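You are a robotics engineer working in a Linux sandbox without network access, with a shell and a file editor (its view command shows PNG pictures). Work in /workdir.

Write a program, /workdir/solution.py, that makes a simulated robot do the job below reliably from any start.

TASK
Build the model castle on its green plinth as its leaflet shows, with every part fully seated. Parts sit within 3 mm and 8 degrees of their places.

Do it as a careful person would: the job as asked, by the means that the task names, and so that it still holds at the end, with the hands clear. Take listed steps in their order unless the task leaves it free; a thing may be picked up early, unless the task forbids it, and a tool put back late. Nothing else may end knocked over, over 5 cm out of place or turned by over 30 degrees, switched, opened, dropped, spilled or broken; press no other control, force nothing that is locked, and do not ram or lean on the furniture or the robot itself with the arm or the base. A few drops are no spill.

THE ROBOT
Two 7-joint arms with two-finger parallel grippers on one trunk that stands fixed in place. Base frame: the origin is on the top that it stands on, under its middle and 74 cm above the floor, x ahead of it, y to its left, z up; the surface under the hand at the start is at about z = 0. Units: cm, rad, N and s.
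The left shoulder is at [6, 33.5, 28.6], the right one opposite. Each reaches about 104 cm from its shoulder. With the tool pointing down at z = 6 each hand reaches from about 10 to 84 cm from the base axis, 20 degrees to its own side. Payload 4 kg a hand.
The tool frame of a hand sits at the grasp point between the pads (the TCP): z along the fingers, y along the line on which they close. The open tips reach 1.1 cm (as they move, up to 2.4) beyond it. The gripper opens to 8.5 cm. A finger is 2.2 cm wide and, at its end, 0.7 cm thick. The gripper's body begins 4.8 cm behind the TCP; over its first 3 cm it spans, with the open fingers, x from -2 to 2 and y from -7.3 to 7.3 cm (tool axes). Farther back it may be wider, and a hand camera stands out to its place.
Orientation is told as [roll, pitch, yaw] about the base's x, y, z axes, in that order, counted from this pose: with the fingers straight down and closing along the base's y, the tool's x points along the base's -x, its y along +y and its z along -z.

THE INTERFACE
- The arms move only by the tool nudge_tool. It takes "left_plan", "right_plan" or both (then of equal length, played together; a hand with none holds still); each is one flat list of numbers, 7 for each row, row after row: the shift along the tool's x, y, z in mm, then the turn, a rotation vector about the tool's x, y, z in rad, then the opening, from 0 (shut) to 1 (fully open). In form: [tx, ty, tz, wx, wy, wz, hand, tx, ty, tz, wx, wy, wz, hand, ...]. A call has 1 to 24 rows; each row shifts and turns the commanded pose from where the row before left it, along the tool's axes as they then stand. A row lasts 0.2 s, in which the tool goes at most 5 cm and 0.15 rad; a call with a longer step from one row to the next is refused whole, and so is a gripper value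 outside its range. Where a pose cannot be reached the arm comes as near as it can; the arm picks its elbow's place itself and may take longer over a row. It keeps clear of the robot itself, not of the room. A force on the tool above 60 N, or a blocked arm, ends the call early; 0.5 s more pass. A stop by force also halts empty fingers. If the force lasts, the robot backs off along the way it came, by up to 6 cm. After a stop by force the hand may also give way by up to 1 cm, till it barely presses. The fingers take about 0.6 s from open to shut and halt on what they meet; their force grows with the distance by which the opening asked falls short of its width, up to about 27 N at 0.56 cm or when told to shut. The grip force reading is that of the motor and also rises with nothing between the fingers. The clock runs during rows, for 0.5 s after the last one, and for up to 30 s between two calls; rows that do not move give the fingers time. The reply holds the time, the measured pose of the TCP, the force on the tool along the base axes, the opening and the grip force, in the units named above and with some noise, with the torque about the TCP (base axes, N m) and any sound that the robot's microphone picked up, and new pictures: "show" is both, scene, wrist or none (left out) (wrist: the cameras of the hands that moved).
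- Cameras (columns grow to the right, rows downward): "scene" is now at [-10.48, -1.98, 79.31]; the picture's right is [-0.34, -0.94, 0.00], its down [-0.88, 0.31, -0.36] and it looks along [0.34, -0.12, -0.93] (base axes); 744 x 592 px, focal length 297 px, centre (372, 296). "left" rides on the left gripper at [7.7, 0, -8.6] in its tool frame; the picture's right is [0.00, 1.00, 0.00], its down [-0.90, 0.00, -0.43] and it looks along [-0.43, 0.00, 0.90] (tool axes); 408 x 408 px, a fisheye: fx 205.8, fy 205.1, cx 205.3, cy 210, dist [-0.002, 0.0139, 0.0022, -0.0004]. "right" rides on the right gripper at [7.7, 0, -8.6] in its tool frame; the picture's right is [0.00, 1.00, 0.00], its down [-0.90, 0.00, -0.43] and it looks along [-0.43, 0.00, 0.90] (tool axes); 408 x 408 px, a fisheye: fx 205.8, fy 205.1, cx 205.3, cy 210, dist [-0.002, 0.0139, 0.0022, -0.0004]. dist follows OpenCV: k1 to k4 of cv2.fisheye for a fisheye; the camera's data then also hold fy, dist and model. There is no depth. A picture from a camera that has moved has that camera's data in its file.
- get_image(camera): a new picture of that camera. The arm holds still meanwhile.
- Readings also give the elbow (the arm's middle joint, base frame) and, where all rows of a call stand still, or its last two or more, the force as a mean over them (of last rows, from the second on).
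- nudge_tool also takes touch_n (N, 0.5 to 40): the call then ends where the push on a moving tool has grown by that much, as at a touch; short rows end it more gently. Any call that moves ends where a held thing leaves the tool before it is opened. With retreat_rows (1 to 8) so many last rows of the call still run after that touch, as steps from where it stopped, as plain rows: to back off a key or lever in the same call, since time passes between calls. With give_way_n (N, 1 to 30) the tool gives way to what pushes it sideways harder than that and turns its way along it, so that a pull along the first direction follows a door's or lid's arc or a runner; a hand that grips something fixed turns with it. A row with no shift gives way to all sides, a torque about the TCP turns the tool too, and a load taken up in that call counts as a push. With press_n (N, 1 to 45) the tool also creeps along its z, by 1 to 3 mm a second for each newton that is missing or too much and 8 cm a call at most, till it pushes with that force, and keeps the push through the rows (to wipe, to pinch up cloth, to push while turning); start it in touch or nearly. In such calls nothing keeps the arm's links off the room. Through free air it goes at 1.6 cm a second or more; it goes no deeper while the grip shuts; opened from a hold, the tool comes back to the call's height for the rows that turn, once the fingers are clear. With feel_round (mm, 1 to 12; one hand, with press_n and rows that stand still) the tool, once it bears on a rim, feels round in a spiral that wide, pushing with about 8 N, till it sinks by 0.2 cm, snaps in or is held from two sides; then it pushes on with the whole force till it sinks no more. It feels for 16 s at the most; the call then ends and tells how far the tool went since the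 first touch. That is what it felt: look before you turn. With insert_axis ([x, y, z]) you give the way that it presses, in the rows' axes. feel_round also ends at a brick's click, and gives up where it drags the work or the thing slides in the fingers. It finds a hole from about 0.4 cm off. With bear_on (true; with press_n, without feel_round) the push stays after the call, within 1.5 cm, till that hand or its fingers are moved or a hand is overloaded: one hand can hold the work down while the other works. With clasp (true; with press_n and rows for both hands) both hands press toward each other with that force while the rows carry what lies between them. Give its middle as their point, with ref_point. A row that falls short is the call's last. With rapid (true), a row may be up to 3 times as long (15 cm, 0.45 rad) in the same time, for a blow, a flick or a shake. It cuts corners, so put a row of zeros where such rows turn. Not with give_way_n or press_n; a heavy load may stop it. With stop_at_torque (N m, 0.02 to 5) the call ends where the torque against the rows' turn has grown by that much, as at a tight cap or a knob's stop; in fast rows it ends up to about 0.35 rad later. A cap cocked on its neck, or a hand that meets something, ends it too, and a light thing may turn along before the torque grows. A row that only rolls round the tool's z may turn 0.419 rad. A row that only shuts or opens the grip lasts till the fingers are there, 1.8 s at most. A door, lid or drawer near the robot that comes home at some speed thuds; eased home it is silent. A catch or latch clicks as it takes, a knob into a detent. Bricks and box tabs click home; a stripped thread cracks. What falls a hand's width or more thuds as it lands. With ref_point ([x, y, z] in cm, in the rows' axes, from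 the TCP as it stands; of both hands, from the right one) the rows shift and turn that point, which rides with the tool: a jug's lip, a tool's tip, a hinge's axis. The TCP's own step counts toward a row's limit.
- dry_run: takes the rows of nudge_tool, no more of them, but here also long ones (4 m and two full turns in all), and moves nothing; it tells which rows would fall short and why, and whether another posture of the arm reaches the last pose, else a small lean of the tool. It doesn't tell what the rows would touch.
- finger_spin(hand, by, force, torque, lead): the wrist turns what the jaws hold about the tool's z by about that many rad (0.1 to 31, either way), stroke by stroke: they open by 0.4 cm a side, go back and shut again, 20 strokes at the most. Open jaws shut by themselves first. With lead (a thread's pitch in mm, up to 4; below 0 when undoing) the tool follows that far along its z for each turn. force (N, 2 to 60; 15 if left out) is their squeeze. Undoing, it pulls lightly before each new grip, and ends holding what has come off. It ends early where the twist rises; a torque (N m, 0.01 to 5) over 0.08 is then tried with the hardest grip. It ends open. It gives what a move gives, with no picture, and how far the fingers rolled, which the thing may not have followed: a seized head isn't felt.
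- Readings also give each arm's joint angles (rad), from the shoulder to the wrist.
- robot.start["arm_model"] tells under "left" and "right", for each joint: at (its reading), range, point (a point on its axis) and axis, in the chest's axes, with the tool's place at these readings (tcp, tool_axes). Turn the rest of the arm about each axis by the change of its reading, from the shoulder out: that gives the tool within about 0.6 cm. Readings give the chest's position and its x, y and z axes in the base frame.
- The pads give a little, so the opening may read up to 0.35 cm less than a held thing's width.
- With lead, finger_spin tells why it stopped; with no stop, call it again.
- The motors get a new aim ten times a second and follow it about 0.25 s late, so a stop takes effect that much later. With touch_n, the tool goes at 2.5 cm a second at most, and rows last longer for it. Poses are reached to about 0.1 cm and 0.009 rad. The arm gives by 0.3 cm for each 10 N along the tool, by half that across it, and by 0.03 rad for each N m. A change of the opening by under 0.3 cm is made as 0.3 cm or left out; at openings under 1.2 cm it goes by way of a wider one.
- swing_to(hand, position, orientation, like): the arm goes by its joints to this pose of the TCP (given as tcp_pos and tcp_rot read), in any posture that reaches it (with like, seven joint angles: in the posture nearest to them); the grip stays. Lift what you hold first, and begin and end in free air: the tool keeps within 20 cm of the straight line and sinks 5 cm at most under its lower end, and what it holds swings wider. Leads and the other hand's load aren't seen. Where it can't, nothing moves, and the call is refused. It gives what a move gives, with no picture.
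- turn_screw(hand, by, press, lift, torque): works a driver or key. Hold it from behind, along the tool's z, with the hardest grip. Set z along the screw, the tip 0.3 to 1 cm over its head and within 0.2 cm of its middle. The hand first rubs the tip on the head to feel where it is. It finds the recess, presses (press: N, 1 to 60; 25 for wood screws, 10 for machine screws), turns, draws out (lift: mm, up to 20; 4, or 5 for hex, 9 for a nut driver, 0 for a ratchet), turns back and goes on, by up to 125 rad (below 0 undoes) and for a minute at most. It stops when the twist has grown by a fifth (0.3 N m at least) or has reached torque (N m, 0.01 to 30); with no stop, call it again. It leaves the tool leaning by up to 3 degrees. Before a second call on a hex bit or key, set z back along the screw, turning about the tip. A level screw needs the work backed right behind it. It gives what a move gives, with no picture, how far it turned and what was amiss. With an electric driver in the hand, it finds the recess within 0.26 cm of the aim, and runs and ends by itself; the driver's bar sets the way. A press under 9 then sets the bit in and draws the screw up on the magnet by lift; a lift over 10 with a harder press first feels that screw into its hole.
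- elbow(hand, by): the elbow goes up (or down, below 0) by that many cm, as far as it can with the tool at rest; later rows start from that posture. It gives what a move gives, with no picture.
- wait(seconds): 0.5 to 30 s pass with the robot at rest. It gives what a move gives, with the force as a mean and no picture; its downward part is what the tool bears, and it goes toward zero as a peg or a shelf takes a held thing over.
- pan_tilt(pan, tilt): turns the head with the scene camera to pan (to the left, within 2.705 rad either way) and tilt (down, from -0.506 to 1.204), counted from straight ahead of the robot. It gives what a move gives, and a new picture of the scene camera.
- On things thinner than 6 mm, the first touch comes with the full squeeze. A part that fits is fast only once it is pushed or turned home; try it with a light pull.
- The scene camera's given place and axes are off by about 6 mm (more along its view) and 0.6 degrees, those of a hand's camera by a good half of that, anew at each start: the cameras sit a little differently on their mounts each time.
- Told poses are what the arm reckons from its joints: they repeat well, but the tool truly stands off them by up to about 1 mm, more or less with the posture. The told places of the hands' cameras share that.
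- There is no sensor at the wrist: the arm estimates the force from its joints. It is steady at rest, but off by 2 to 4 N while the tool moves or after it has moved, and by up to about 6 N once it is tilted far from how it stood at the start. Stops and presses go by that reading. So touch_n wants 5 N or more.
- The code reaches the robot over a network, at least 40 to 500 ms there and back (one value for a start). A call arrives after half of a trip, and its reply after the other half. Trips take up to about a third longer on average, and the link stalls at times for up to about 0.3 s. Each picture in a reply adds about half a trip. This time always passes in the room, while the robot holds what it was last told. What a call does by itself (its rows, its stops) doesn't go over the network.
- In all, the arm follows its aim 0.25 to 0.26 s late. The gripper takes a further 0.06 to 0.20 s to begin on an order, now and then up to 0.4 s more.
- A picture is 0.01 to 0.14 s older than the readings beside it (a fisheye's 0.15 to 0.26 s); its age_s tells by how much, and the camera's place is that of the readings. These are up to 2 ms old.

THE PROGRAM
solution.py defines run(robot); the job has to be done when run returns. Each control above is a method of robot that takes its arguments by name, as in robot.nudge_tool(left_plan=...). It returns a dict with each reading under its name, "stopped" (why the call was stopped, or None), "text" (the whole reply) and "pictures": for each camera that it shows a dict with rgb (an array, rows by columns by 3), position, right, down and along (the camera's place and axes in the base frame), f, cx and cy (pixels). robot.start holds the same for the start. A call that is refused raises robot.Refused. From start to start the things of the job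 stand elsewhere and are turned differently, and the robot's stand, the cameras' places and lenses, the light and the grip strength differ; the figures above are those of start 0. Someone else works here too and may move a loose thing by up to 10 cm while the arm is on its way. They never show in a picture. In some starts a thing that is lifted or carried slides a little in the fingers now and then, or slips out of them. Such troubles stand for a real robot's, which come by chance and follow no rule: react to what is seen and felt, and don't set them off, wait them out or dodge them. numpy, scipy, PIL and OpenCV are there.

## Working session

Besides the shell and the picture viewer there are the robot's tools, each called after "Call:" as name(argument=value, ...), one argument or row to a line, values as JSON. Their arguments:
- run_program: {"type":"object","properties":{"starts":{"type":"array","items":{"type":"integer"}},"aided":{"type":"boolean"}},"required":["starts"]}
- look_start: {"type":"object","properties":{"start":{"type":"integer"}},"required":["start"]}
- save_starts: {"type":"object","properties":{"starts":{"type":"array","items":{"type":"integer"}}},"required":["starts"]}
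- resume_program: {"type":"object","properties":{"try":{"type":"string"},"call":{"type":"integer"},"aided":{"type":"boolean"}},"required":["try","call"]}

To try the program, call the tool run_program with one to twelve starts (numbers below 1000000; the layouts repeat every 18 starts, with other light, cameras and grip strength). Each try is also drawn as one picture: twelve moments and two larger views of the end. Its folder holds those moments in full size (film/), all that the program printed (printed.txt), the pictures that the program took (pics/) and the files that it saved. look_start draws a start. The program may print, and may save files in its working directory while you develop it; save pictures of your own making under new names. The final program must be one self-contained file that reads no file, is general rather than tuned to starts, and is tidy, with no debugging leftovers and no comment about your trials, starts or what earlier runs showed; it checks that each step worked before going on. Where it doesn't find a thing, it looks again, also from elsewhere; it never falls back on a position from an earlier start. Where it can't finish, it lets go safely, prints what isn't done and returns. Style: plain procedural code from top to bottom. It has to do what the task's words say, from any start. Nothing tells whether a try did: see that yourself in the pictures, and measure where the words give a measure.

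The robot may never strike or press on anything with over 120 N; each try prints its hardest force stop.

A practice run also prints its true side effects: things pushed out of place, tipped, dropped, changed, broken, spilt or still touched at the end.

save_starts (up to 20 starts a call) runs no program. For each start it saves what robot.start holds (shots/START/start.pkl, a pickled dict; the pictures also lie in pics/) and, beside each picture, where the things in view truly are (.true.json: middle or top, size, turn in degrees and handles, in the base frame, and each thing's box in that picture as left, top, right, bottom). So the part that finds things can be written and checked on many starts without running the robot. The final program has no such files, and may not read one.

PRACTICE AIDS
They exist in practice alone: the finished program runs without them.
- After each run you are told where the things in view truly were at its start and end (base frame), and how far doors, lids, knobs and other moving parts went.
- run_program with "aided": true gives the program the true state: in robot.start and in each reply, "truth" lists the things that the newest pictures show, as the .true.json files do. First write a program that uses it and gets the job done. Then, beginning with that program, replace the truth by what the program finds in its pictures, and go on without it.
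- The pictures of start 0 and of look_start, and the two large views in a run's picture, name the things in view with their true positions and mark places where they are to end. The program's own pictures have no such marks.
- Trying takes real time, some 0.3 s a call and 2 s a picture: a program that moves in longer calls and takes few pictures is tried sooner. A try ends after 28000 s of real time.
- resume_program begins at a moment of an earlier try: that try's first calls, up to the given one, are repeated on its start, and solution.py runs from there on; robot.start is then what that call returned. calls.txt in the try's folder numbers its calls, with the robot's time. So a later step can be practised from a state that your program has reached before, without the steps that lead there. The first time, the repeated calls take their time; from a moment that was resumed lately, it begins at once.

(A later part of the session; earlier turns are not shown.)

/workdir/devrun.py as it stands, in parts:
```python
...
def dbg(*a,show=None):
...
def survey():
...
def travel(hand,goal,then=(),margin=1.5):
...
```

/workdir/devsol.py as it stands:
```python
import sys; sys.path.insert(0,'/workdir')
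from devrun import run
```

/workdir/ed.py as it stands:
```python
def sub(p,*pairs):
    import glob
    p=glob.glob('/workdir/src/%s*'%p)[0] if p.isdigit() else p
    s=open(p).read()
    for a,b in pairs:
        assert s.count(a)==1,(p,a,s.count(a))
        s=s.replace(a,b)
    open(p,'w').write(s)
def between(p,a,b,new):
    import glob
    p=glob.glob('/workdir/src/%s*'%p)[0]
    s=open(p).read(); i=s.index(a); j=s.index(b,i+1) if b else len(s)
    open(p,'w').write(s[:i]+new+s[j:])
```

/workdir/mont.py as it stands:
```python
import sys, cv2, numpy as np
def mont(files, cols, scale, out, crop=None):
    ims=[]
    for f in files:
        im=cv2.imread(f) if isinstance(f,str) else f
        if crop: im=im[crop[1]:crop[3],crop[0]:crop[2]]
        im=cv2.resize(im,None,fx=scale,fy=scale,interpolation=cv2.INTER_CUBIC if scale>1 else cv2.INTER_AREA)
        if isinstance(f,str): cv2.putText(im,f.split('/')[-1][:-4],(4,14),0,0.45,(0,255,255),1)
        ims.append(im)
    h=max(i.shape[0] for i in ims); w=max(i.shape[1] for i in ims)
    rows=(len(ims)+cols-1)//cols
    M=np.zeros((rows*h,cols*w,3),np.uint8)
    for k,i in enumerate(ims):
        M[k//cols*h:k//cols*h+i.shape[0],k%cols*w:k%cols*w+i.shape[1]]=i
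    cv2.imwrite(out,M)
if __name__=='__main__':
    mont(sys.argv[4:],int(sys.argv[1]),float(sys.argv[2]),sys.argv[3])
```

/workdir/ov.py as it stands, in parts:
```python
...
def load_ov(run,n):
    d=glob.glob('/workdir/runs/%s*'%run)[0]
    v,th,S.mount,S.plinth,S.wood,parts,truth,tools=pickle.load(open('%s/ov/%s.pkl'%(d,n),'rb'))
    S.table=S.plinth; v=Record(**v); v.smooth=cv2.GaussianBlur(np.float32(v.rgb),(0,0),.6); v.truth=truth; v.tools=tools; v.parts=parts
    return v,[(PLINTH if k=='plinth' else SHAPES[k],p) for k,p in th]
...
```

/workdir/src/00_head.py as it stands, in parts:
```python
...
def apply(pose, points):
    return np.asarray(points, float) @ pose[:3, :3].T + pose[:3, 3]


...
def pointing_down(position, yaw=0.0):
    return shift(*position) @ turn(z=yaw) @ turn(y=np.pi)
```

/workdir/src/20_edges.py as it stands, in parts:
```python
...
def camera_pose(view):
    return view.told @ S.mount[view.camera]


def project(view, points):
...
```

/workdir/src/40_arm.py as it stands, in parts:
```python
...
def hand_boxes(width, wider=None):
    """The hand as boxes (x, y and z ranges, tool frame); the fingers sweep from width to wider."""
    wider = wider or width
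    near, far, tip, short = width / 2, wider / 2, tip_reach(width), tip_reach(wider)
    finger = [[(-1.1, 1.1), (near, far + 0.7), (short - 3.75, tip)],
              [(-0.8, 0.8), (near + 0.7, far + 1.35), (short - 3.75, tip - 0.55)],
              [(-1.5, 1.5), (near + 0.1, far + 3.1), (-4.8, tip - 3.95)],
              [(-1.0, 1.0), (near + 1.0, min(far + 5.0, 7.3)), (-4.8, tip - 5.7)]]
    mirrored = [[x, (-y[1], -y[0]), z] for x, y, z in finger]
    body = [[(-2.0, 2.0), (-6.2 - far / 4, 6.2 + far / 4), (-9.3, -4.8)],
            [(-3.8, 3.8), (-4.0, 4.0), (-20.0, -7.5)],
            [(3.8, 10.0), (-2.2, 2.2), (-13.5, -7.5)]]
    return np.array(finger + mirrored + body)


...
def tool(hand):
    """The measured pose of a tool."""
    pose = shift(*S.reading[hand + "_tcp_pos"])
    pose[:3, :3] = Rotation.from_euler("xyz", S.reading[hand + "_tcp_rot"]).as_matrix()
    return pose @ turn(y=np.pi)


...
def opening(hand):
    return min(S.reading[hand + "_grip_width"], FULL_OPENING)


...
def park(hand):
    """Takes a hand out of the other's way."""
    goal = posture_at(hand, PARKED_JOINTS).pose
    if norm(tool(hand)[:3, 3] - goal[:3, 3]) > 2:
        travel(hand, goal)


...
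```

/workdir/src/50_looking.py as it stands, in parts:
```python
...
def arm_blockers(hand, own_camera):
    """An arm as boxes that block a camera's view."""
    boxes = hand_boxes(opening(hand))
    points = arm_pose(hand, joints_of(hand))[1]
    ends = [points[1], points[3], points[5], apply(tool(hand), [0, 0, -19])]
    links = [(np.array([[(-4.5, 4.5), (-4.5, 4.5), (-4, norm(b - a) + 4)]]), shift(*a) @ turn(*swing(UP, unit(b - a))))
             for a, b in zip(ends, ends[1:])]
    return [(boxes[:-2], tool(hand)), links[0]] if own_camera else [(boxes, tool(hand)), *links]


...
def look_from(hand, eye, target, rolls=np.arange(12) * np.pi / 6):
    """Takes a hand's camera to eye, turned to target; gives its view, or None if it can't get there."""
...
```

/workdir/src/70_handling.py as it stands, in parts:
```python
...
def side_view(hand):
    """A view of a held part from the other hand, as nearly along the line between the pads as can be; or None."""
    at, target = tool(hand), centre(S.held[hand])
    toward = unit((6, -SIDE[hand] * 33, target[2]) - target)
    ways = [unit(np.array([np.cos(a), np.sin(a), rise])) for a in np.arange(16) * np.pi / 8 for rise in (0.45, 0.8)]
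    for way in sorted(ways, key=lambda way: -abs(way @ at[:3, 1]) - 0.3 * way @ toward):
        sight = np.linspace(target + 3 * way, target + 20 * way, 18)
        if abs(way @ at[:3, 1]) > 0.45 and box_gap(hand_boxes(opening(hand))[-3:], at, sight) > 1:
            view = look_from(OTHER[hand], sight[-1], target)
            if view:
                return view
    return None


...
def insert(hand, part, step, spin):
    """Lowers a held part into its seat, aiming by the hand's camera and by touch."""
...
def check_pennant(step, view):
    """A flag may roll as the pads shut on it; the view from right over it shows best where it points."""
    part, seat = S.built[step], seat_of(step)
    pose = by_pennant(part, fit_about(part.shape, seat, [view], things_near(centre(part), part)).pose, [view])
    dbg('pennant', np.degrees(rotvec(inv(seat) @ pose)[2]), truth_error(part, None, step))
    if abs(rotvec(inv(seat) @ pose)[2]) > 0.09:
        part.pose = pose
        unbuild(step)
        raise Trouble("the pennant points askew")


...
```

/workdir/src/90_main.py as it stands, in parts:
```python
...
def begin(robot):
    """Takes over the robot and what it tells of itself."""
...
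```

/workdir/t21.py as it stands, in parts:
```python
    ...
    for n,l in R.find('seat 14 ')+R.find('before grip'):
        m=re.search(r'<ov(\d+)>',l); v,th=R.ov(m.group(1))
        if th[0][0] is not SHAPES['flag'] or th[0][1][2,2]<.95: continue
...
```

View /workdir/v/ov.png

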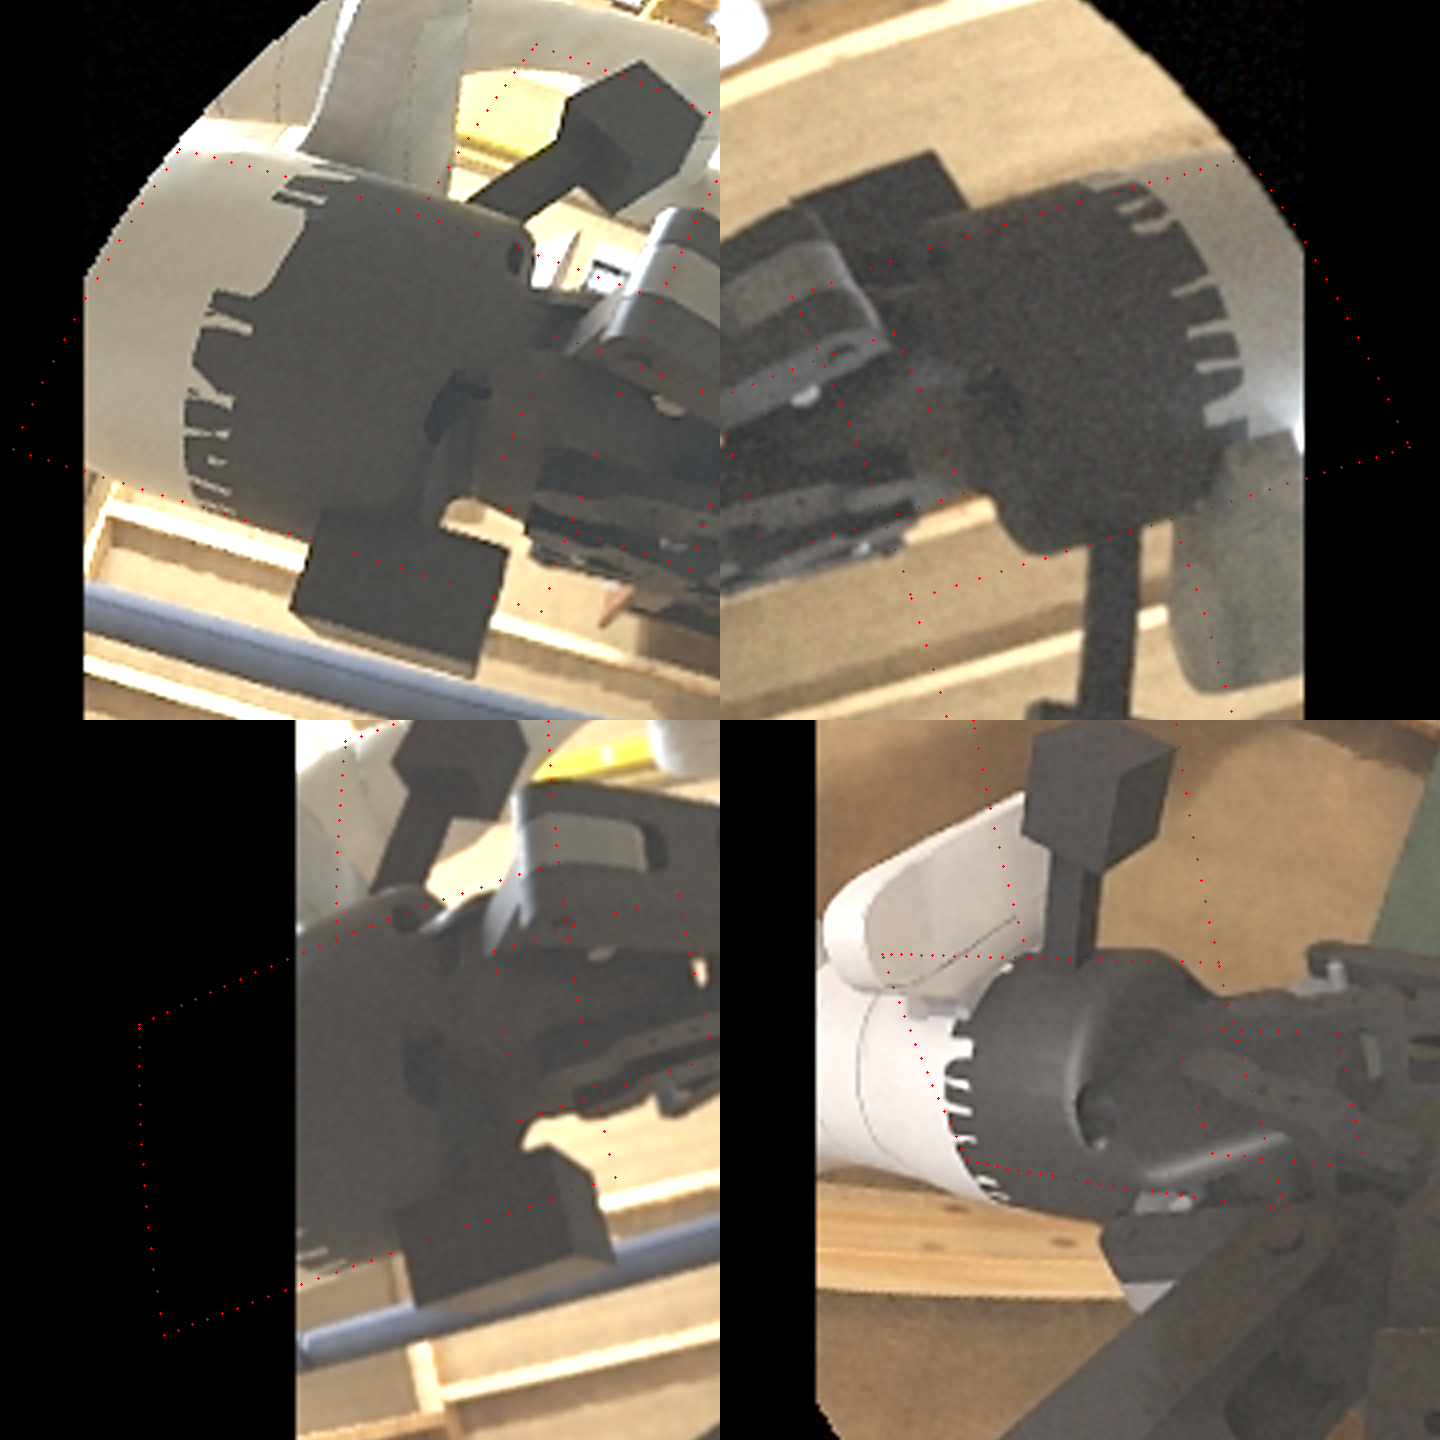

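```bash
cd /workdir; cat > solution.py <<'EOF'
import sys; sys.path.insert(0,'/workdir')
import devrun as D
from devrun import *
def run(robot):
    D.START=40; D.begin(dev.Log(robot)); D.survey()
    for hand in HANDS:
      for yaw in ((0,-1.57,-3.14,-4.7) if hand=='right' else (1.57,3.14)):
        try:
            park(OTHER[hand])
            goal=pointing_down((36,SIDE[hand]*6,16),yaw)
            travel(hand,goal)
            t=apply(tool(hand),(0,0,-13))
            for d in (24,27):
                v=look_from(OTHER[hand],t+(0,-SIDE[hand]*d,2),t)
                if v: D.dbg('hand',hand,yaw,show=(v,[])); break
        except Trouble as e: print(e)
EOF
grep -n "def pointing_down" -A4 src/*.py
```

```text
src/00_head.py:87:def pointing_down(position, yaw=0.0):
src/00_head.py-88-    return shift(*position) @ turn(z=yaw) @ turn(y=np.pi)
src/00_head.py-89-
src/00_head.py-90-
```

Call:
run_program(
  starts=[40],
  aided=true,
)

```text
start 40: the program ran to its end; ended at 92 s after 29 calls; force stops 0; side effects: none; picture: runs/030_start40/film.png
truly, at the start (base frame, cm): long castle wall middle [42.3, -8.3, 3.2], turned -153.0 degrees; short castle wall middle [15.9, 11.8, 2.8], turned 3.0 degrees; short castle wall middle [38.4, -18.0, 3.2], turned -149.0 degrees; castle gate middle [41.0, 33.0, 4.2], turned -90.0 degrees; portcullis middle [32.5, -8.5, 4.6], turned -90.0 degrees; gatehouse top middle [32.2, 37.0, 2.5], turned -42.0 degrees; grey tower foot middle [18.7, 27.3, 3.1], turned -51.0 degrees; white turret middle [21.3, 37.5, 3.1], turned -144.0 degrees; blue turret roof middle [24.4, 49.4, 3.0], turned 82.0 degrees; grey tower foot middle [43.2, 17.8, 3.1], turned 129.0 degrees; white turret middle [48.5, 40.7, 3.1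], turned -55.0 degrees; blue turret roof middle [33.0, 49.3, 3.0], turned 67.0 degrees; castle keep middle [24.2, -25.5, 5.0], turned 165.0 degrees; keep battlement middle [47.6, -20.2, 2.3], turned -21.0 degrees; red flag middle [41.5, -23.6, 3.5], turned -90.0 degrees; castle plinth middle [30.5, 11.5, 2.0], turned -90.0 degrees
truly, at the end (base frame, cm): long castle wall middle [42.3, -8.3, 3.2], turned -153.0 degrees; short castle wall middle [15.9, 11.8, 2.8], turned 3.0 degrees; short castle wall middle [38.4, -18.0, 3.2], turned -149.0 degrees; castle gate middle [41.0, 33.0, 4.2], turned -90.0 degrees; portcullis middle [32.5, -8.5, 4.6], turned -90.0 degrees; gatehouse top middle [32.2, 37.0, 2.5], turned -42.0 degrees; grey tower foot middle [18.7, 27.3, 3.1], turned -51.0 degrees; white turret middle [21.3, 37.5, 3.1], turned -144.0 degrees; blue turret roof middle [24.4, 49.4, 3.0], turned 82.0 degrees; grey tower foot middle [43.2, 17.8, 3.1], turned 129.0 degrees; white turret middle [48.5, 40.7, 3.1], turned -55.0 degrees; blue turret roof middle [33.0, 49.3, 3.0], turned 67.0 degrees; castle keep middle [24.2, -25.5, 5.0], turned 165.0 degrees; keep battlement middle [47.6, -20.2, 2.3], turned -21.0 degrees; red flag middle [41.5, -23.6, 3.5], turned -90.0 degrees; castle plinth middle [30.5, 11.5, 2.0], turned -90.0 degrees
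```

```bash
cd /workdir; cp devsol.py solution.py; grep "hand " runs/030_start40/dbg.txt; cat > t25.py <<'EOF'
from ov import *
import re
ims=[]
for l in open('runs/030_start40/dbg.txt'):
    if '| hand' not in l: continue
    h=l.split()[4]; v,_=load_ov('030_start40',re.search(r'<ov(\d+)',l).group(1)); at,w=v.tools[h]
    eye=apply(inv(at),camera_pose(v)[:3,3]); print(h,eye.round(1))
    # orthophoto on the tool's middle plane facing the camera
    a=0 if abs(eye[1])>abs(eye[0]) else 1
    s=np.arange(-12,12,.04); z=np.arange(-24,3,.04); A,Z=np.meshgrid(s,z); P=np.zeros(A.shape+(3,)); P[...,a]=A; P[...,2]=Z
    u=np.float32(project(v,apply(at,P))); im=cv2.remap(np.ascontiguousarray(v.rgb[:,:,::-1]),u[...,0],u[...,1],cv2.INTER_CUBIC); im=np.uint8(255*(im/255)**.7)
    for k in range(-12,12,2):
        for m in range(-24,3,2): cv2.circle(im,(int((k+12)/.04),int((m+24)/.04)),1,(0,0,255),-1)
        cv2.putText(im,str(k),(int((k+12)/.04)-6,672),0,.4,(0,0,255),1)
    for m in range(-22,3,2): cv2.putText(im,str(m),(2,int((m+24)/.04)+4),0,.4,(0,0,255),1)
    cv2.putText(im,'%s %s eye %s'%(h,'xy'[a],eye.round(0)),(40,16),0,.5,(0,255,255),1)
    ims.append(im)
mont(ims,3,1,'v/ov.png')
EOF
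python3 t25.py
```

```text
   5   24 | hand left 1.57 <ov1>
  10   37 | hand left 3.14 <ov2>
  16   58 | hand right 0 <ov3>
  20   69 | hand right -1.57 <ov4>
  24   80 | hand right -3.14 <ov5>
  29   93 | hand right -4.70 <ov6>
left [ 24.4   0.2 -14.9]
left [ -0.1  24.5 -14.7]
right [  0.1  24.4 -14.8]
right [ 24.3   0.1 -14.6]
right [  0.1 -24.4 -14.7]
right [-24.4  -0.2 -14.8]
```

View /workdir/v/ov.png

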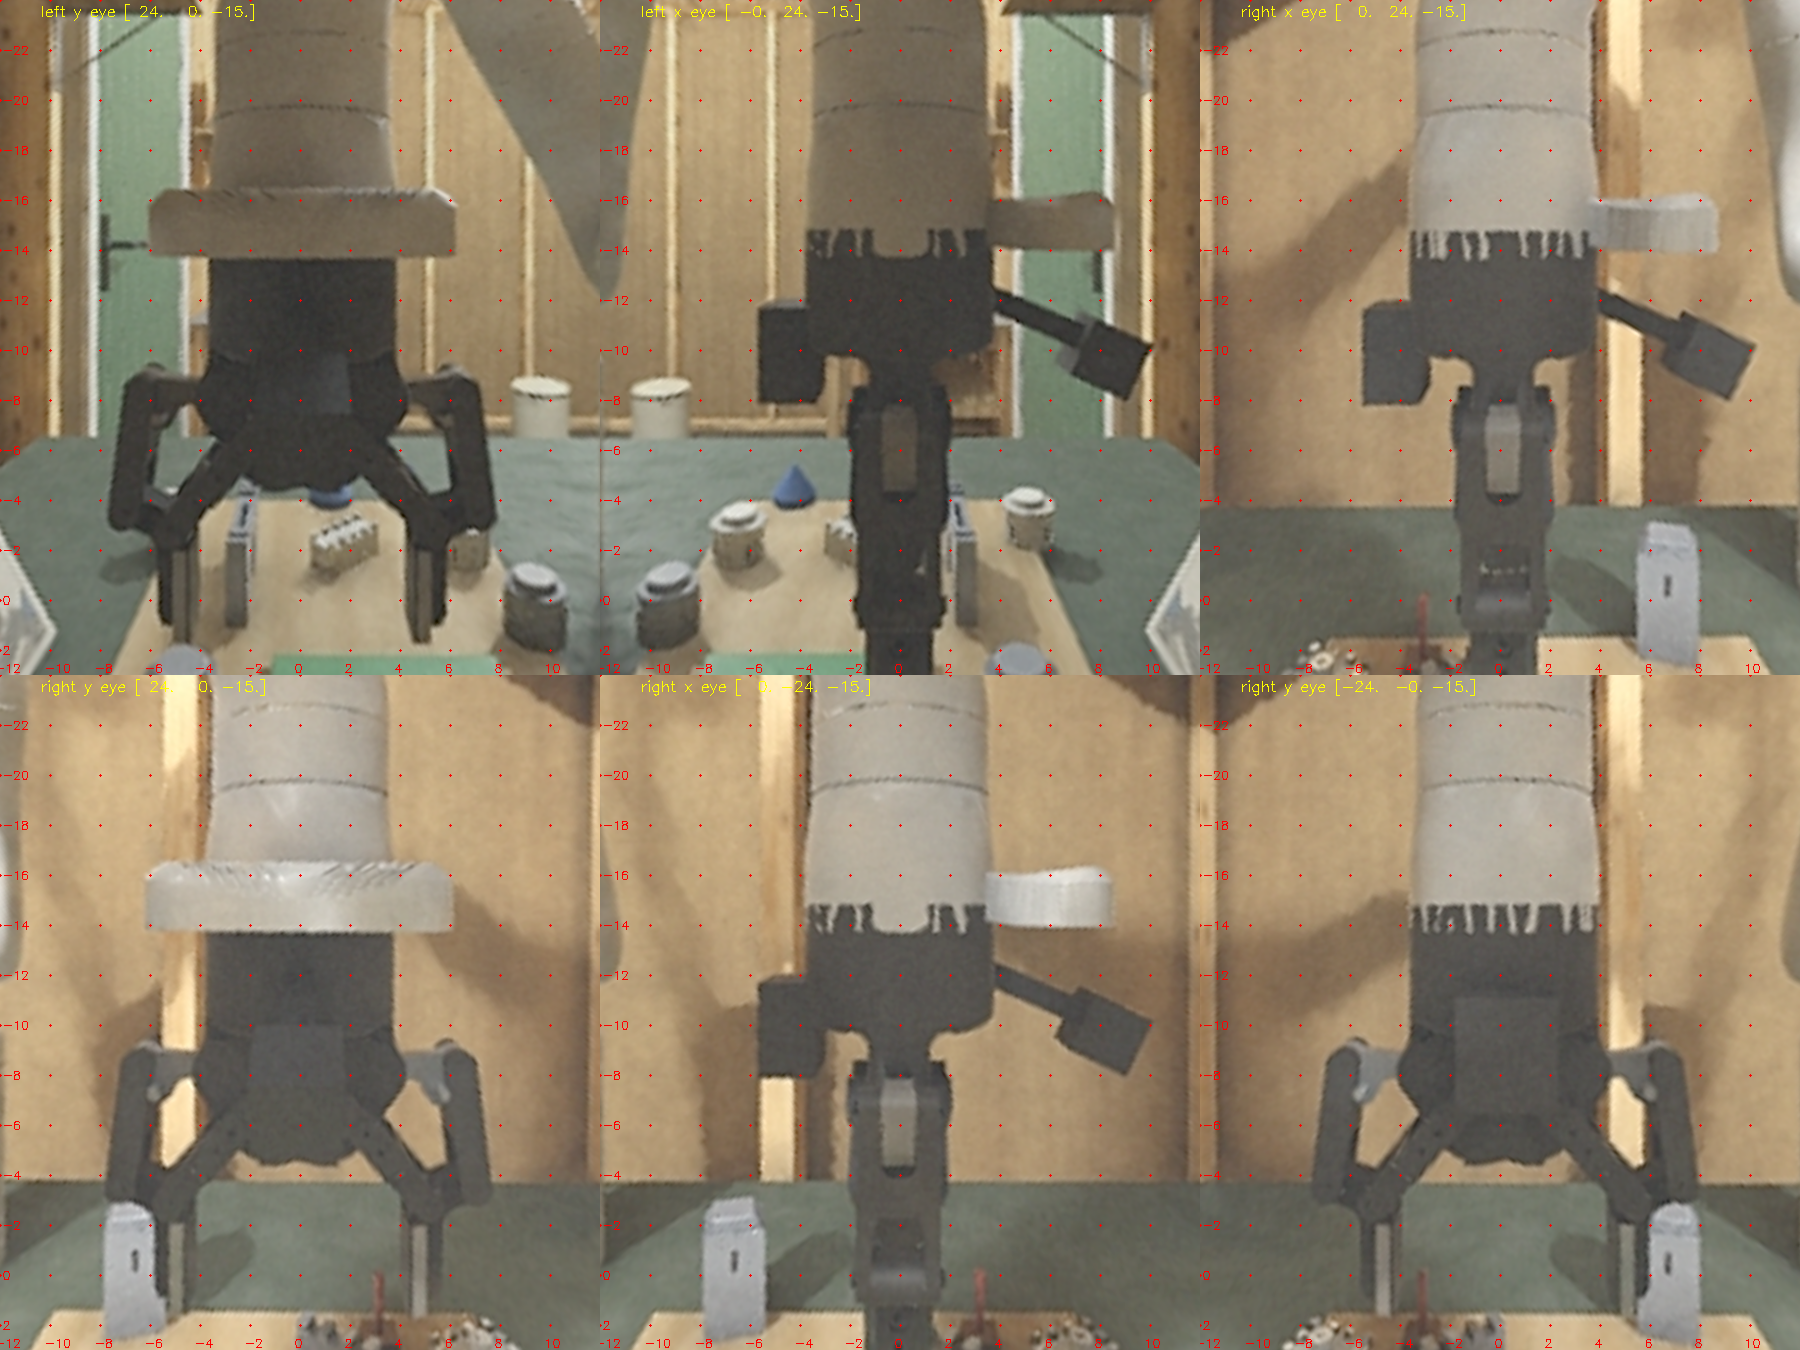

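```bash
cd /workdir; python3 - <<'EOF'
from ed import *
sub('40',("""            [(3.8, 10.0), (-2.2, 2.2), (-13.5, -7.5)]]
""","""            [(3.8, 10.0), (-2.2, 2.2), (-13.5, -7.5)],  # the camera
            [(3.8, 7.4), (-4.7, 4.7), (-16.4, -13.8)],  # the housing behind it
            [(-5.5, -3.8), (-1.8, 1.8), (-12.2, -8.1)]]  # the box across from it
"""),
('''"""The hand as boxes (x, y and z ranges, tool frame); the fingers sweep from width to wider."""''','''"""The hand as boxes (x, y and z ranges, tool frame), the fingers' eight first; these sweep from width to wider."""'''))
sub('50',("(boxes[:-2], tool(hand))","(boxes[:9], tool(hand))"))
sub('70',("hand_boxes(opening(hand))[-3:]","hand_boxes(opening(hand))[8:]"),("[2]) > 0.09:\n        part.pose = pose","[2]) > 0.08:\n        part.pose = pose"))
EOF
grep -n "hand_boxes(.*)\[" src/*.py; grep -n "boxes\[" src/*.py; cat plantest.py; cat t19.py
```

```text
src/70_handling.py:242:        if abs(way @ at[:3, 1]) > 0.45 and box_gap(hand_boxes(opening(hand))[8:], at, sight) > 1:
src/40_arm.py:85:    local = local[((local > boxes[:, :, 0].min(0) - 3) & (local < boxes[:, :, 1].max(0) + 3)).all(1)]
src/40_arm.py:88:    out = np.maximum(boxes[:, None, :, 0] - local, local - boxes[:, None, :, 1])
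src/40_arm.py:102:    points = apply(pose, (boxes[:, None, :, 0] + BOX_EDGES * np.diff(boxes)[:, None, :, 0]).reshape(-1, 3))
src/50_looking.py:17:    return [(boxes[:9], tool(hand)), links[0]] if own_camera else [(boxes, tool(hand)), *links]
from devrun import *
import devrun as D
exec(open('fake.py').read().replace('globals().update','D.__dict__.update'))
D.dbg=lambda *a,**k:None
prepare()
def setup(s):
    R=FakeRobot(s); D.dev_start(R,s)
    if os.path.exists('cache/found%d.pkl'%s) and os.path.exists('cache/survey%d.pkl'%s):
        D._load(s); S.parts=[Record(name=n,shape=SHAPES[n],pose=p) for n,p in pickle.load(open('cache/found%d.pkl'%s,'rb'))]
    S.holders=[Record(shape=HOLDERS[p.name],pose=None,part=p) for p in S.parts if p.name in HOLDERS]
    for p in S.parts:
        q=settled(p.shape,p.pose)
        if distance(p.shape,q,p.pose)<.4: p.pose=q
        note_holder(p)
if __name__=='__main__':
  for s in map(int,sys.argv[1:]):
    setup(s); out=[]
    for step,(name,*_) in enumerate(STEPS):
        part=[p for p in loose_parts() if p.name==name][0]; t=time.time()
        P=plan_pick(part,step); t=time.time()-t
        if P is None: out.append('%s NONE %.0fs'%(name,t))
        elif P.action!='place' or t>4 or P.cost>.85: out.append('%s %s %s w%.1f sl%.1f/%.1f c%.1f m%.2f %.0fs'%(name,P.hand[0],P.action,P.width,slant(part.pose@P.spin@P.pose),slant(P.pose),P.cost,P.margin,t))
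        part.pose=seat_of(step); S.built[step]=part
    print(s,'; '.join(out),flush=True)
from rv import *
np.set_printoptions(precision=2,suppress=True,linewidth=200)
D.dbg=lambda *a,**k:None
prepare()
def why(hand,goal,then=(),margin=1.5,sag=SAG):
    points=obstacles(hand); tree=cKDTree(points); now=posture_at(hand,joints_of(hand)); now.pose=S.command[hand]; out=[]
    for path in routes(hand,now.pose,goal):
        P=follow(hand,now.joints,[*path,*then])
        out.append('f' if not P else 'l' if not links_clear(P,tree,now) else 'p' if not path_clear(hand,[now.pose,*path],points,margin,sag) else 's' if swivel(P[-1])>.6 else 'OK')
    return ''.join(out)
if __name__=='__main__':
    load_state('runs/027_start45/state102.pkl')
    for h in HANDS: print(h,tool(h)[:3,3],tool(h)[:3,1],joints_of(h),swivel(posture_at(h,joints_of(h))),S.held[h] and S.held[h].name)
    hand='right' if S.held['right'] else 'left'; o=OTHER[hand]
    def lf(hand,eye,target):
        aim = turn(*swing(-UP, unit(target - eye))); goals = [aim @ pointing_down((0, 0, 0), roll) @ turn(y=CLEAR_VIEW) for roll in np.arange(12) * np.pi / 6]
        goals = [shift(*eye - apply(goal, S.camera_place[hand])) @ goal for goal in goals]
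        points, boxes = obstacles(hand), hand_boxes(opening(hand)); tree = cKDTree(points); out=''
        for g in goals:
            out+='b' if min(box_gap(boxes, g, points), ground_gap(boxes, g)) <= 2.9 else 'r' if not reach(hand,g) else 'l' if not reach(hand,g,tree) else '['+why(hand,g)[:12]+']'
        print((eye-target).round(),out)
    D.look_from=lf; S.held[hand].pose=tool(hand)@S.held[hand].in_hand; side_view(hand)
    load_state('runs/027_start46/state125.pkl'); part=S.held['right']
    skyline = max([PLINTH_TOP + 1] + [apply(p.pose, p.shape.skin)[:, 2].max() for p in S.built.values()])
    goal=seat_of(14)@inv(part.in_hand); print(joints_of('right'),goal[:3,3],goal[:3,0],why('right',shift(z=skyline+SAG+1.5-seat_of(14)[2,3])@goal,[goal,goal@shift(z=-5)],1.0))
```

```bash
cd /workdir; awk '/STEP 10 /{f=1} /STEP 12 /{f=0} f' runs/029_start219/dbg.txt | grep -v "elbow\|recheck\|plinth\|base\|hold" | cut -c1-165; echo; awk '/STEP 12 /{f=1} /STEP 14 /{f=0} f' runs/029_start221/dbg.txt | grep -v "elbow\|recheck\|plinth\|base" | cut -c1-165; ls runs/029_start216/state*
```

```text
 594 1517 | STEP 10 turret
 600 1527 | inspected turret 2 0.67 0.44 [0.040 -0.022 0.029] T[0.03 0.02 -0.05] yaw+0 tilt 13/14
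 600 1528 | pick right place 5.00 0.67 0.60 0.26 0.10
 603 1533 | before grip 0.50 0.56 [-0.10 -0.07 0.00] T[-0.06 -0.05 -0.05] yaw+0 tilt 13/14 <ov67>
 604 1534 | TROUBLE the right hand did not get there: out of reach
 619 1563 | seat 9 4 0.43 0.44 0.07 0.11 0.72 0 T[-0.04 0.08 -0.05] yaw+0 tilt 0/0 <ov68>
 619 1564 | seat 8 4 0.49 0.50 0.09 0.18 0.60 0 T[0.05 0.07 -0.04] yaw+0 tilt 0/0 <ov69>
 619 1565 | seat 6 4 0.49 0.50 0.07 0.11 0.60 0 T[0.05 0.01 -0.09] yaw-0 tilt 0/0 <ov70>
 619 1566 | seat 3 4 0.45 0.46 0.13 0.16 0.54 0 T[0.06 0.07 -0.04] yaw-0 tilt 0/0 <ov71>
 619 1567 | seat 2 4 0.48 0.50 0.11 0.18 0.48 0 T[0.06 0.06 -0.04] yaw-0 tilt 0/0 <ov72>
 619 1567 | seat 1 4 0.45 0.45 0.05 0.09 0.47 0 T[0.05 0.07 -0.04] yaw-0 tilt 0/0 <ov73>
 619 1568 | seat 0 4 0.44 0.45 0.06 0.13 0.50 0 T[0.07 0.07 -0.05] yaw-0 tilt 0/0 <ov74>
 632 1597 | search 1 ((turret 0.74 [15.88 29.02 2.54] T[-0.02 0.02 -0.16] yaw+0 tilt 12/14))
 640 1620 | inspected turret 2 0.73 0.50 [0.01 -0.02 0.09] T[-0.02 0.01 -0.07] yaw+0 tilt 13/14
 640 1621 | pick right place 5.00 0.67 0.60 0.26 0.19
 643 1627 | before grip 0.52 0.55 [-0.059 -0.035 0.002] T[-0.08 -0.03 -0.07] yaw+0 tilt 13/14 <ov75>
 645 1628 | closed 3.15 False 6.56 5.00 (0.50 0.80 0.10)
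 660 1656 | seat 9 4 0.47 0.48 0.09 0.37 0.75 0 T[-0.09 0.01 -0.05] yaw+0 tilt 0/0 <ov76>
 660 1657 | seat 8 4 0.49 0.50 0.05 0.14 0.62 0 T[0.03 0.00 -0.04] yaw+0 tilt 0/0 <ov77>
 660 1658 | seat 6 4 0.51 0.52 0.09 0.13 0.63 0 T[0.02 -0.06 -0.10] yaw+0 tilt 0/0 <ov78>
 660 1659 | seat 3 4 0.47 0.47 0.11 0.14 0.53 0 T[0.02 0.01 -0.05] yaw+0 tilt 0/0 <ov79>
 660 1660 | seat 2 4 0.50 0.52 0.10 0.21 0.50 0 T[0.02 0.01 -0.04] yaw+0 tilt 0/0 <ov80>
 660 1661 | seat 1 4 0.47 0.48 0.04 0.07 0.49 0 T[0.03 0.01 -0.04] yaw+0 tilt 0/0 <ov81>
 660 1662 | seat 0 4 0.47 0.47 0.03 0.07 0.51 0 T[0.01 0.01 -0.05] yaw+0 tilt 0/0 <ov82>
 673 1695 | search 1 ((turret 0.72 [15.91 28.99 2.51] T[0.01 -0.01 -0.19] yaw+0 tilt 12/14))
 675 1702 | swing left [0.83 0.14 0.32 1.86 -0.05 1.14 0.06] [0.55 0.15 0.00 1.85 0.00 1.14 0.00]
 686 1722 | inspected turret 2 0.70 0.47 [-0.01 -0.00 0.13] T[0.01 -0.01 -0.06] yaw+0 tilt 13/14
 686 1723 | pick right place 5.00 0.67 0.60 0.26 0.07
 688 1727 | TROUBLE the right hand did not get there: no way
 696 1742 | inspected turret 2 0.69 0.45 [-0.008 0.031 0.000] T[-0.00 0.02 -0.06] yaw+0 tilt 13/14
 696 1744 | pick right place 5.00 0.81 0.60 0.26 0.03
 699 1749 | before grip 0.55 0.58 [-0.05 -0.07 0.00] T[-0.05 -0.05 -0.05] yaw+0 tilt 13/14 <ov83>
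 702 1752 | closed 0.07 False 4.95 5.00 (0.40 1.30 -1.30)
 703 1755 | action place
 704 1760 | swing right [0.70 0.15 0.18 1.86 -0.03 1.14 0.03] [0.55 0.15 0.00 1.85 0.00 1.14 0.00]
 712 1778 | touch 0 [0.02 0.03 0.07] (-1.30 -0.10 -0.40) True T[0.03 -0.10 -0.04] yaw+0 tilt 0/0
 715 1782 | seat 10 1 0.49 0.52 0.30 0.32 0.13 0 T[0.03 -0.10 -0.04] yaw+0 tilt 0/0 <ov86>
 715 1782 | STEP 11 roof
 725 1807 | inspected roof 3 0.97 0.68 [-0.11 0.01 0.04] T[-0.04 0.05 0.00] yaw+0 tilt 0/0
 725 1809 | pick right place 4.80 0.78 0.60 0.26 0.26
 728 1816 | before grip 0.67 0.94 [-0.06 -0.09 -0.00] T[-0.10 -0.04 -0.00] yaw+0 tilt 0/0 <ov87>
 731 1821 | closed 0.04 False 4.80 4.80 (-0.40 -0.10 -0.90)
 733 1824 | TROUBLE the roof has slipped out of the right hand
 747 1855 | seat 10 4 0.46 0.47 0.11 0.17 0.61 0 T[0.06 -0.12 -0.05] yaw+0 tilt 0/0 <ov88>
 747 1856 | seat 9 4 0.48 0.48 0.11 0.15 0.66 0 T[-0.10 0.01 -0.05] yaw+0 tilt 0/0 <ov89>
 747 1856 | seat 6 4 0.51 0.52 0.09 0.12 0.58 0 T[0.02 -0.07 -0.10] yaw+0 tilt 0/0 <ov90>
 747 1857 | seat 3 4 0.47 0.48 0.06 0.12 0.54 0 T[0.02 0.01 -0.05] yaw+0 tilt 0/0 <ov91>
 747 1858 | seat 2 4 0.49 0.49 0.04 0.07 0.41 0 T[0.02 0.01 -0.05] yaw+0 tilt 0/0 <ov92>
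 747 1859 | seat 1 4 0.44 0.45 0.09 0.11 0.41 0 T[0.04 0.01 -0.04] yaw+0 tilt 0/0 <ov93>
 747 1859 | seat 0 4 0.43 0.44 0.07 0.13 0.47 0 T[0.01 0.01 -0.05] yaw+0 tilt 0/0 <ov94>
 749 1867 | swing right [0.78 0.15 0.26 1.85 -0.04 1.15 0.06] [0.55 0.15 0.00 1.85 0.00 1.14 0.00]
 763 1896 | search 1 ((roof 0.93 [31.73 35.47 2.91] T[0.03 0.07 -0.09] yaw+0 tilt 1/0))
 773 1926 | inspected roof 2 0.95 0.66 [-0.032 -0.037 0.035] T[-0.02 0.05 0.00] yaw+0 tilt 0/0
 773 1929 | pick right place 4.80 0.78 0.60 0.26 0.26
 776 1934 | before grip 0.62 0.95 [-0.008 0.020 -0.000] T[-0.03 0.06 -0.00] yaw+0 tilt 0/0 <ov95>
 779 1939 | closed 0.11 False 4.75 4.80 (-1.40 1.70 -1.90)
 780 1942 | action place
 788 1963 | touch 0 [-0.049 0.005 0.044] (1.20 1.50 0.30) True T[0.00 -0.15 -0.04] yaw+0 tilt 0/0
 791 1967 | seat 11 1 0.53 0.61 0.12 0.41 0.97 0 T[0.00 -0.15 -0.04] yaw+0 tilt 0/0 <ov98>

 542 1386 | STEP 12 roof
 551 1414 | inspected roof 2 0.82 0.52 [-0.030 0.013 0.024] T[0.02 -0.07 0.01] yaw+0 tilt 14/15
 551 1415 | pick right place 4.80 0.78 0.60 0.26 0.13
 553 1421 | swing right [0.86 0.15 0.36 1.86 -0.06 1.13 0.08] [0.55 0.15 0.00 1.85 0.00 1.14 0.00]
 554 1423 | TROUBLE the right hand did not get there: no way
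 559 1437 | inspected roof 2 0.83 0.54 [-0.01 0.06 0.00] T[0.01 -0.00 0.01] yaw+0 tilt 14/15
 559 1439 | pick right place 4.80 0.84 0.60 0.26 0.18
 563 1450 | before grip 0.64 0.97 [-0.026 -0.045 0.000] T[-0.02 -0.05 0.01] yaw+0 tilt 14/15 <ov60>
 565 1451 | closed 3.57 False 6.39 4.80 (0.60 -1.40 -0.40)
 567 1453 | TROUBLE the right hand did not get there: out of reach
 580 1481 | seat 11 4 0.56 0.57 0.09 0.10 0.96 0 T[0.05 0.03 -0.06] yaw+0 tilt 0/0 <ov61>
 580 1482 | seat 10 4 0.46 0.48 0.16 0.26 0.78 0 T[-0.05 0.15 -0.04] yaw+0 tilt 0/0 <ov62>
 580 1482 | seat 6 4 0.52 0.52 0.07 0.10 0.66 0 T[-0.11 0.05 -0.09] yaw-0 tilt 0/0 <ov63>
 580 1484 | seat 3 4 0.47 0.48 0.03 0.07 0.48 0 T[0.01 0.01 -0.04] yaw-0 tilt 0/0 <ov64>
 580 1485 | seat 2 4 0.54 0.54 0.06 0.09 0.48 0 T[0.01 -0.01 -0.04] yaw-0 tilt 0/0 <ov65>
 580 1486 | seat 1 4 0.46 0.47 0.07 0.09 0.44 0 T[-0.11 0.00 -0.03] yaw-0 tilt 0/0 <ov66>
 580 1486 | seat 0 4 0.50 0.50 0.05 0.07 0.46 0 T[-0.07 0.00 -0.05] yaw-0 tilt 0/0 <ov67>
 595 1522 | search 1 ((roof 0.91 [16.37 30.87 2.62] T[0.07 -0.03 0.02] yaw+0 tilt 13/15))
 604 1548 | inspected roof 2 0.88 0.58 [0.00 0.09 -0.01] T[0.07 0.06 0.02] yaw+0 tilt 14/15
 604 1553 | pick right set down 4.80 0.95 0.60 0.52 0.28
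 607 1561 | before grip 0.60 0.96 [-0.09 -0.05 0.00] T[-0.01 0.01 0.02] yaw+0 tilt 14/15 <ov68>
 610 1567 | closed 0.09 False 4.76 4.80 (-0.50 1.50 2.40)
 611 1570 | action set down
 628 1625 | inspected roof 3 0.91 0.62 [0.10 -0.13 0.00] T[0.10 -0.07 0.00] yaw+0 tilt 0/0
 628 1626 | pick left place 4.80 0.63 0.60 0.00 0.00
 633 1636 | before grip 0.68 0.90 [-0.03 0.09 -0.00] T[0.07 0.02 -0.00] yaw+0 tilt 0/0 <ov69>
 636 1641 | closed 0.10 False 4.76 4.80 (1.30 1.10 -2.00)
 637 1645 | action place
 640 1658 | hold roof 0.57 0.62 0.35 [-0.060 0.059 -0.001] T[-0.02 -0.13 -0.02] yaw+0 tilt 0/0 <ov70>
 643 1665 | hold roof 0.58 0.64 0.41 [-0.09 0.05 -0.00] T[-0.01 -0.07 -0.10] yaw+0 tilt 1/0 <ov71>
 645 1672 | touch 0 [0.03 -0.08 0.06] (1.10 2.60 2.50) False T[0.12 -0.05 -0.04] yaw+0 tilt 0/0
 648 1677 | seat 12 1 0.62 0.64 0.07 0.11 0.95 0 T[0.12 -0.05 -0.04] yaw+0 tilt 0/0 <ov72>
 648 1677 | STEP 13 battlement
 656 1695 | inspected battlement 3 0.64 0.43 [0.017 -0.028 -0.053] T[0.03 -0.01 -0.01] yaw-0 tilt 14/14
 656 1695 | pick right place 4.60 0.24 0.60 0.00 0.24
 660 1701 | before grip 0.49 0.74 [-0.051 -0.038 0.001] T[-0.02 -0.05 -0.01] yaw-1 tilt 14/14 <ov73>
 663 1705 | closed 0.03 False 4.61 4.60 (1.10 -0.70 -1.40)
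 664 1708 | action place
 667 1726 | hold battlement 0.41 0.46 1.63 [0.13 0.01 0.00] T[-0.24 0.07 0.44] yaw-0 tilt 1/0 <ov74>
 670 1733 | hold battlement 0.31 0.50 3.11 [0.044 0.015 0.003] T[-0.10 0.08 0.46] yaw+0 tilt 1/1 <ov75>
 672 1738 | touch 0 [-0.03 0.02 1.31] (0.00 0.50 -0.40) True T[-0.18 0.08 -0.79] yaw-0 tilt 0/0
 673 1742 | TROUBLE the battlement does not go in
 673 1742 | action place
 676 1747 | hold battlement 0.32 0.48 4.04 [-0.022 0.060 -0.000] T[-0.09 0.07 0.46] yaw-0 tilt 0/0 <ov76>
 681 1770 | measured 0.44 0.48 0.37 T[-0.13 0.02 0.45] yaw-0 tilt 0/0 T[-0.13 0.10 0.02] yaw-0 tilt 0/0 <ov77>
 681 1770 | SLID 0.44
 681 1770 | aside True 0
 684 1779 | hold battlement 0.50 0.52 0.13 [-0.007 -0.014 0.000] T[-0.10 0.08 0.06] yaw-0 tilt 1/0 <ov78>
 686 1786 | touch 0 [0.02 -0.05 0.15] (0.80 1.60 1.70) True T[0.02 0.11 -0.09] yaw-0 tilt 0/1
 687 1790 | pressed 0.14 (-0.50 0.90 12.10) T[-0.08 0.11 -0.09] yaw-0 tilt 0/1
 690 1795 | seat 13 1 0.43 0.44 0.11 0.19 0.38 0 T[-0.08 0.11 -0.09] yaw-0 tilt 0/0 <ov79>
runs/029_start216/state383.pkl
runs/029_start216/state422.pkl
runs/029_start216/state440.pkl
runs/029_start216/state443.pkl
runs/029_start216/state446.pkl
runs/029_start216/state449.pkl
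runs/029_start216/state452.pkl
runs/029_start216/state455.pkl
runs/029_start216/state544.pkl
runs/029_start216/state637.pkl
runs/029_start216/state663.pkl
```

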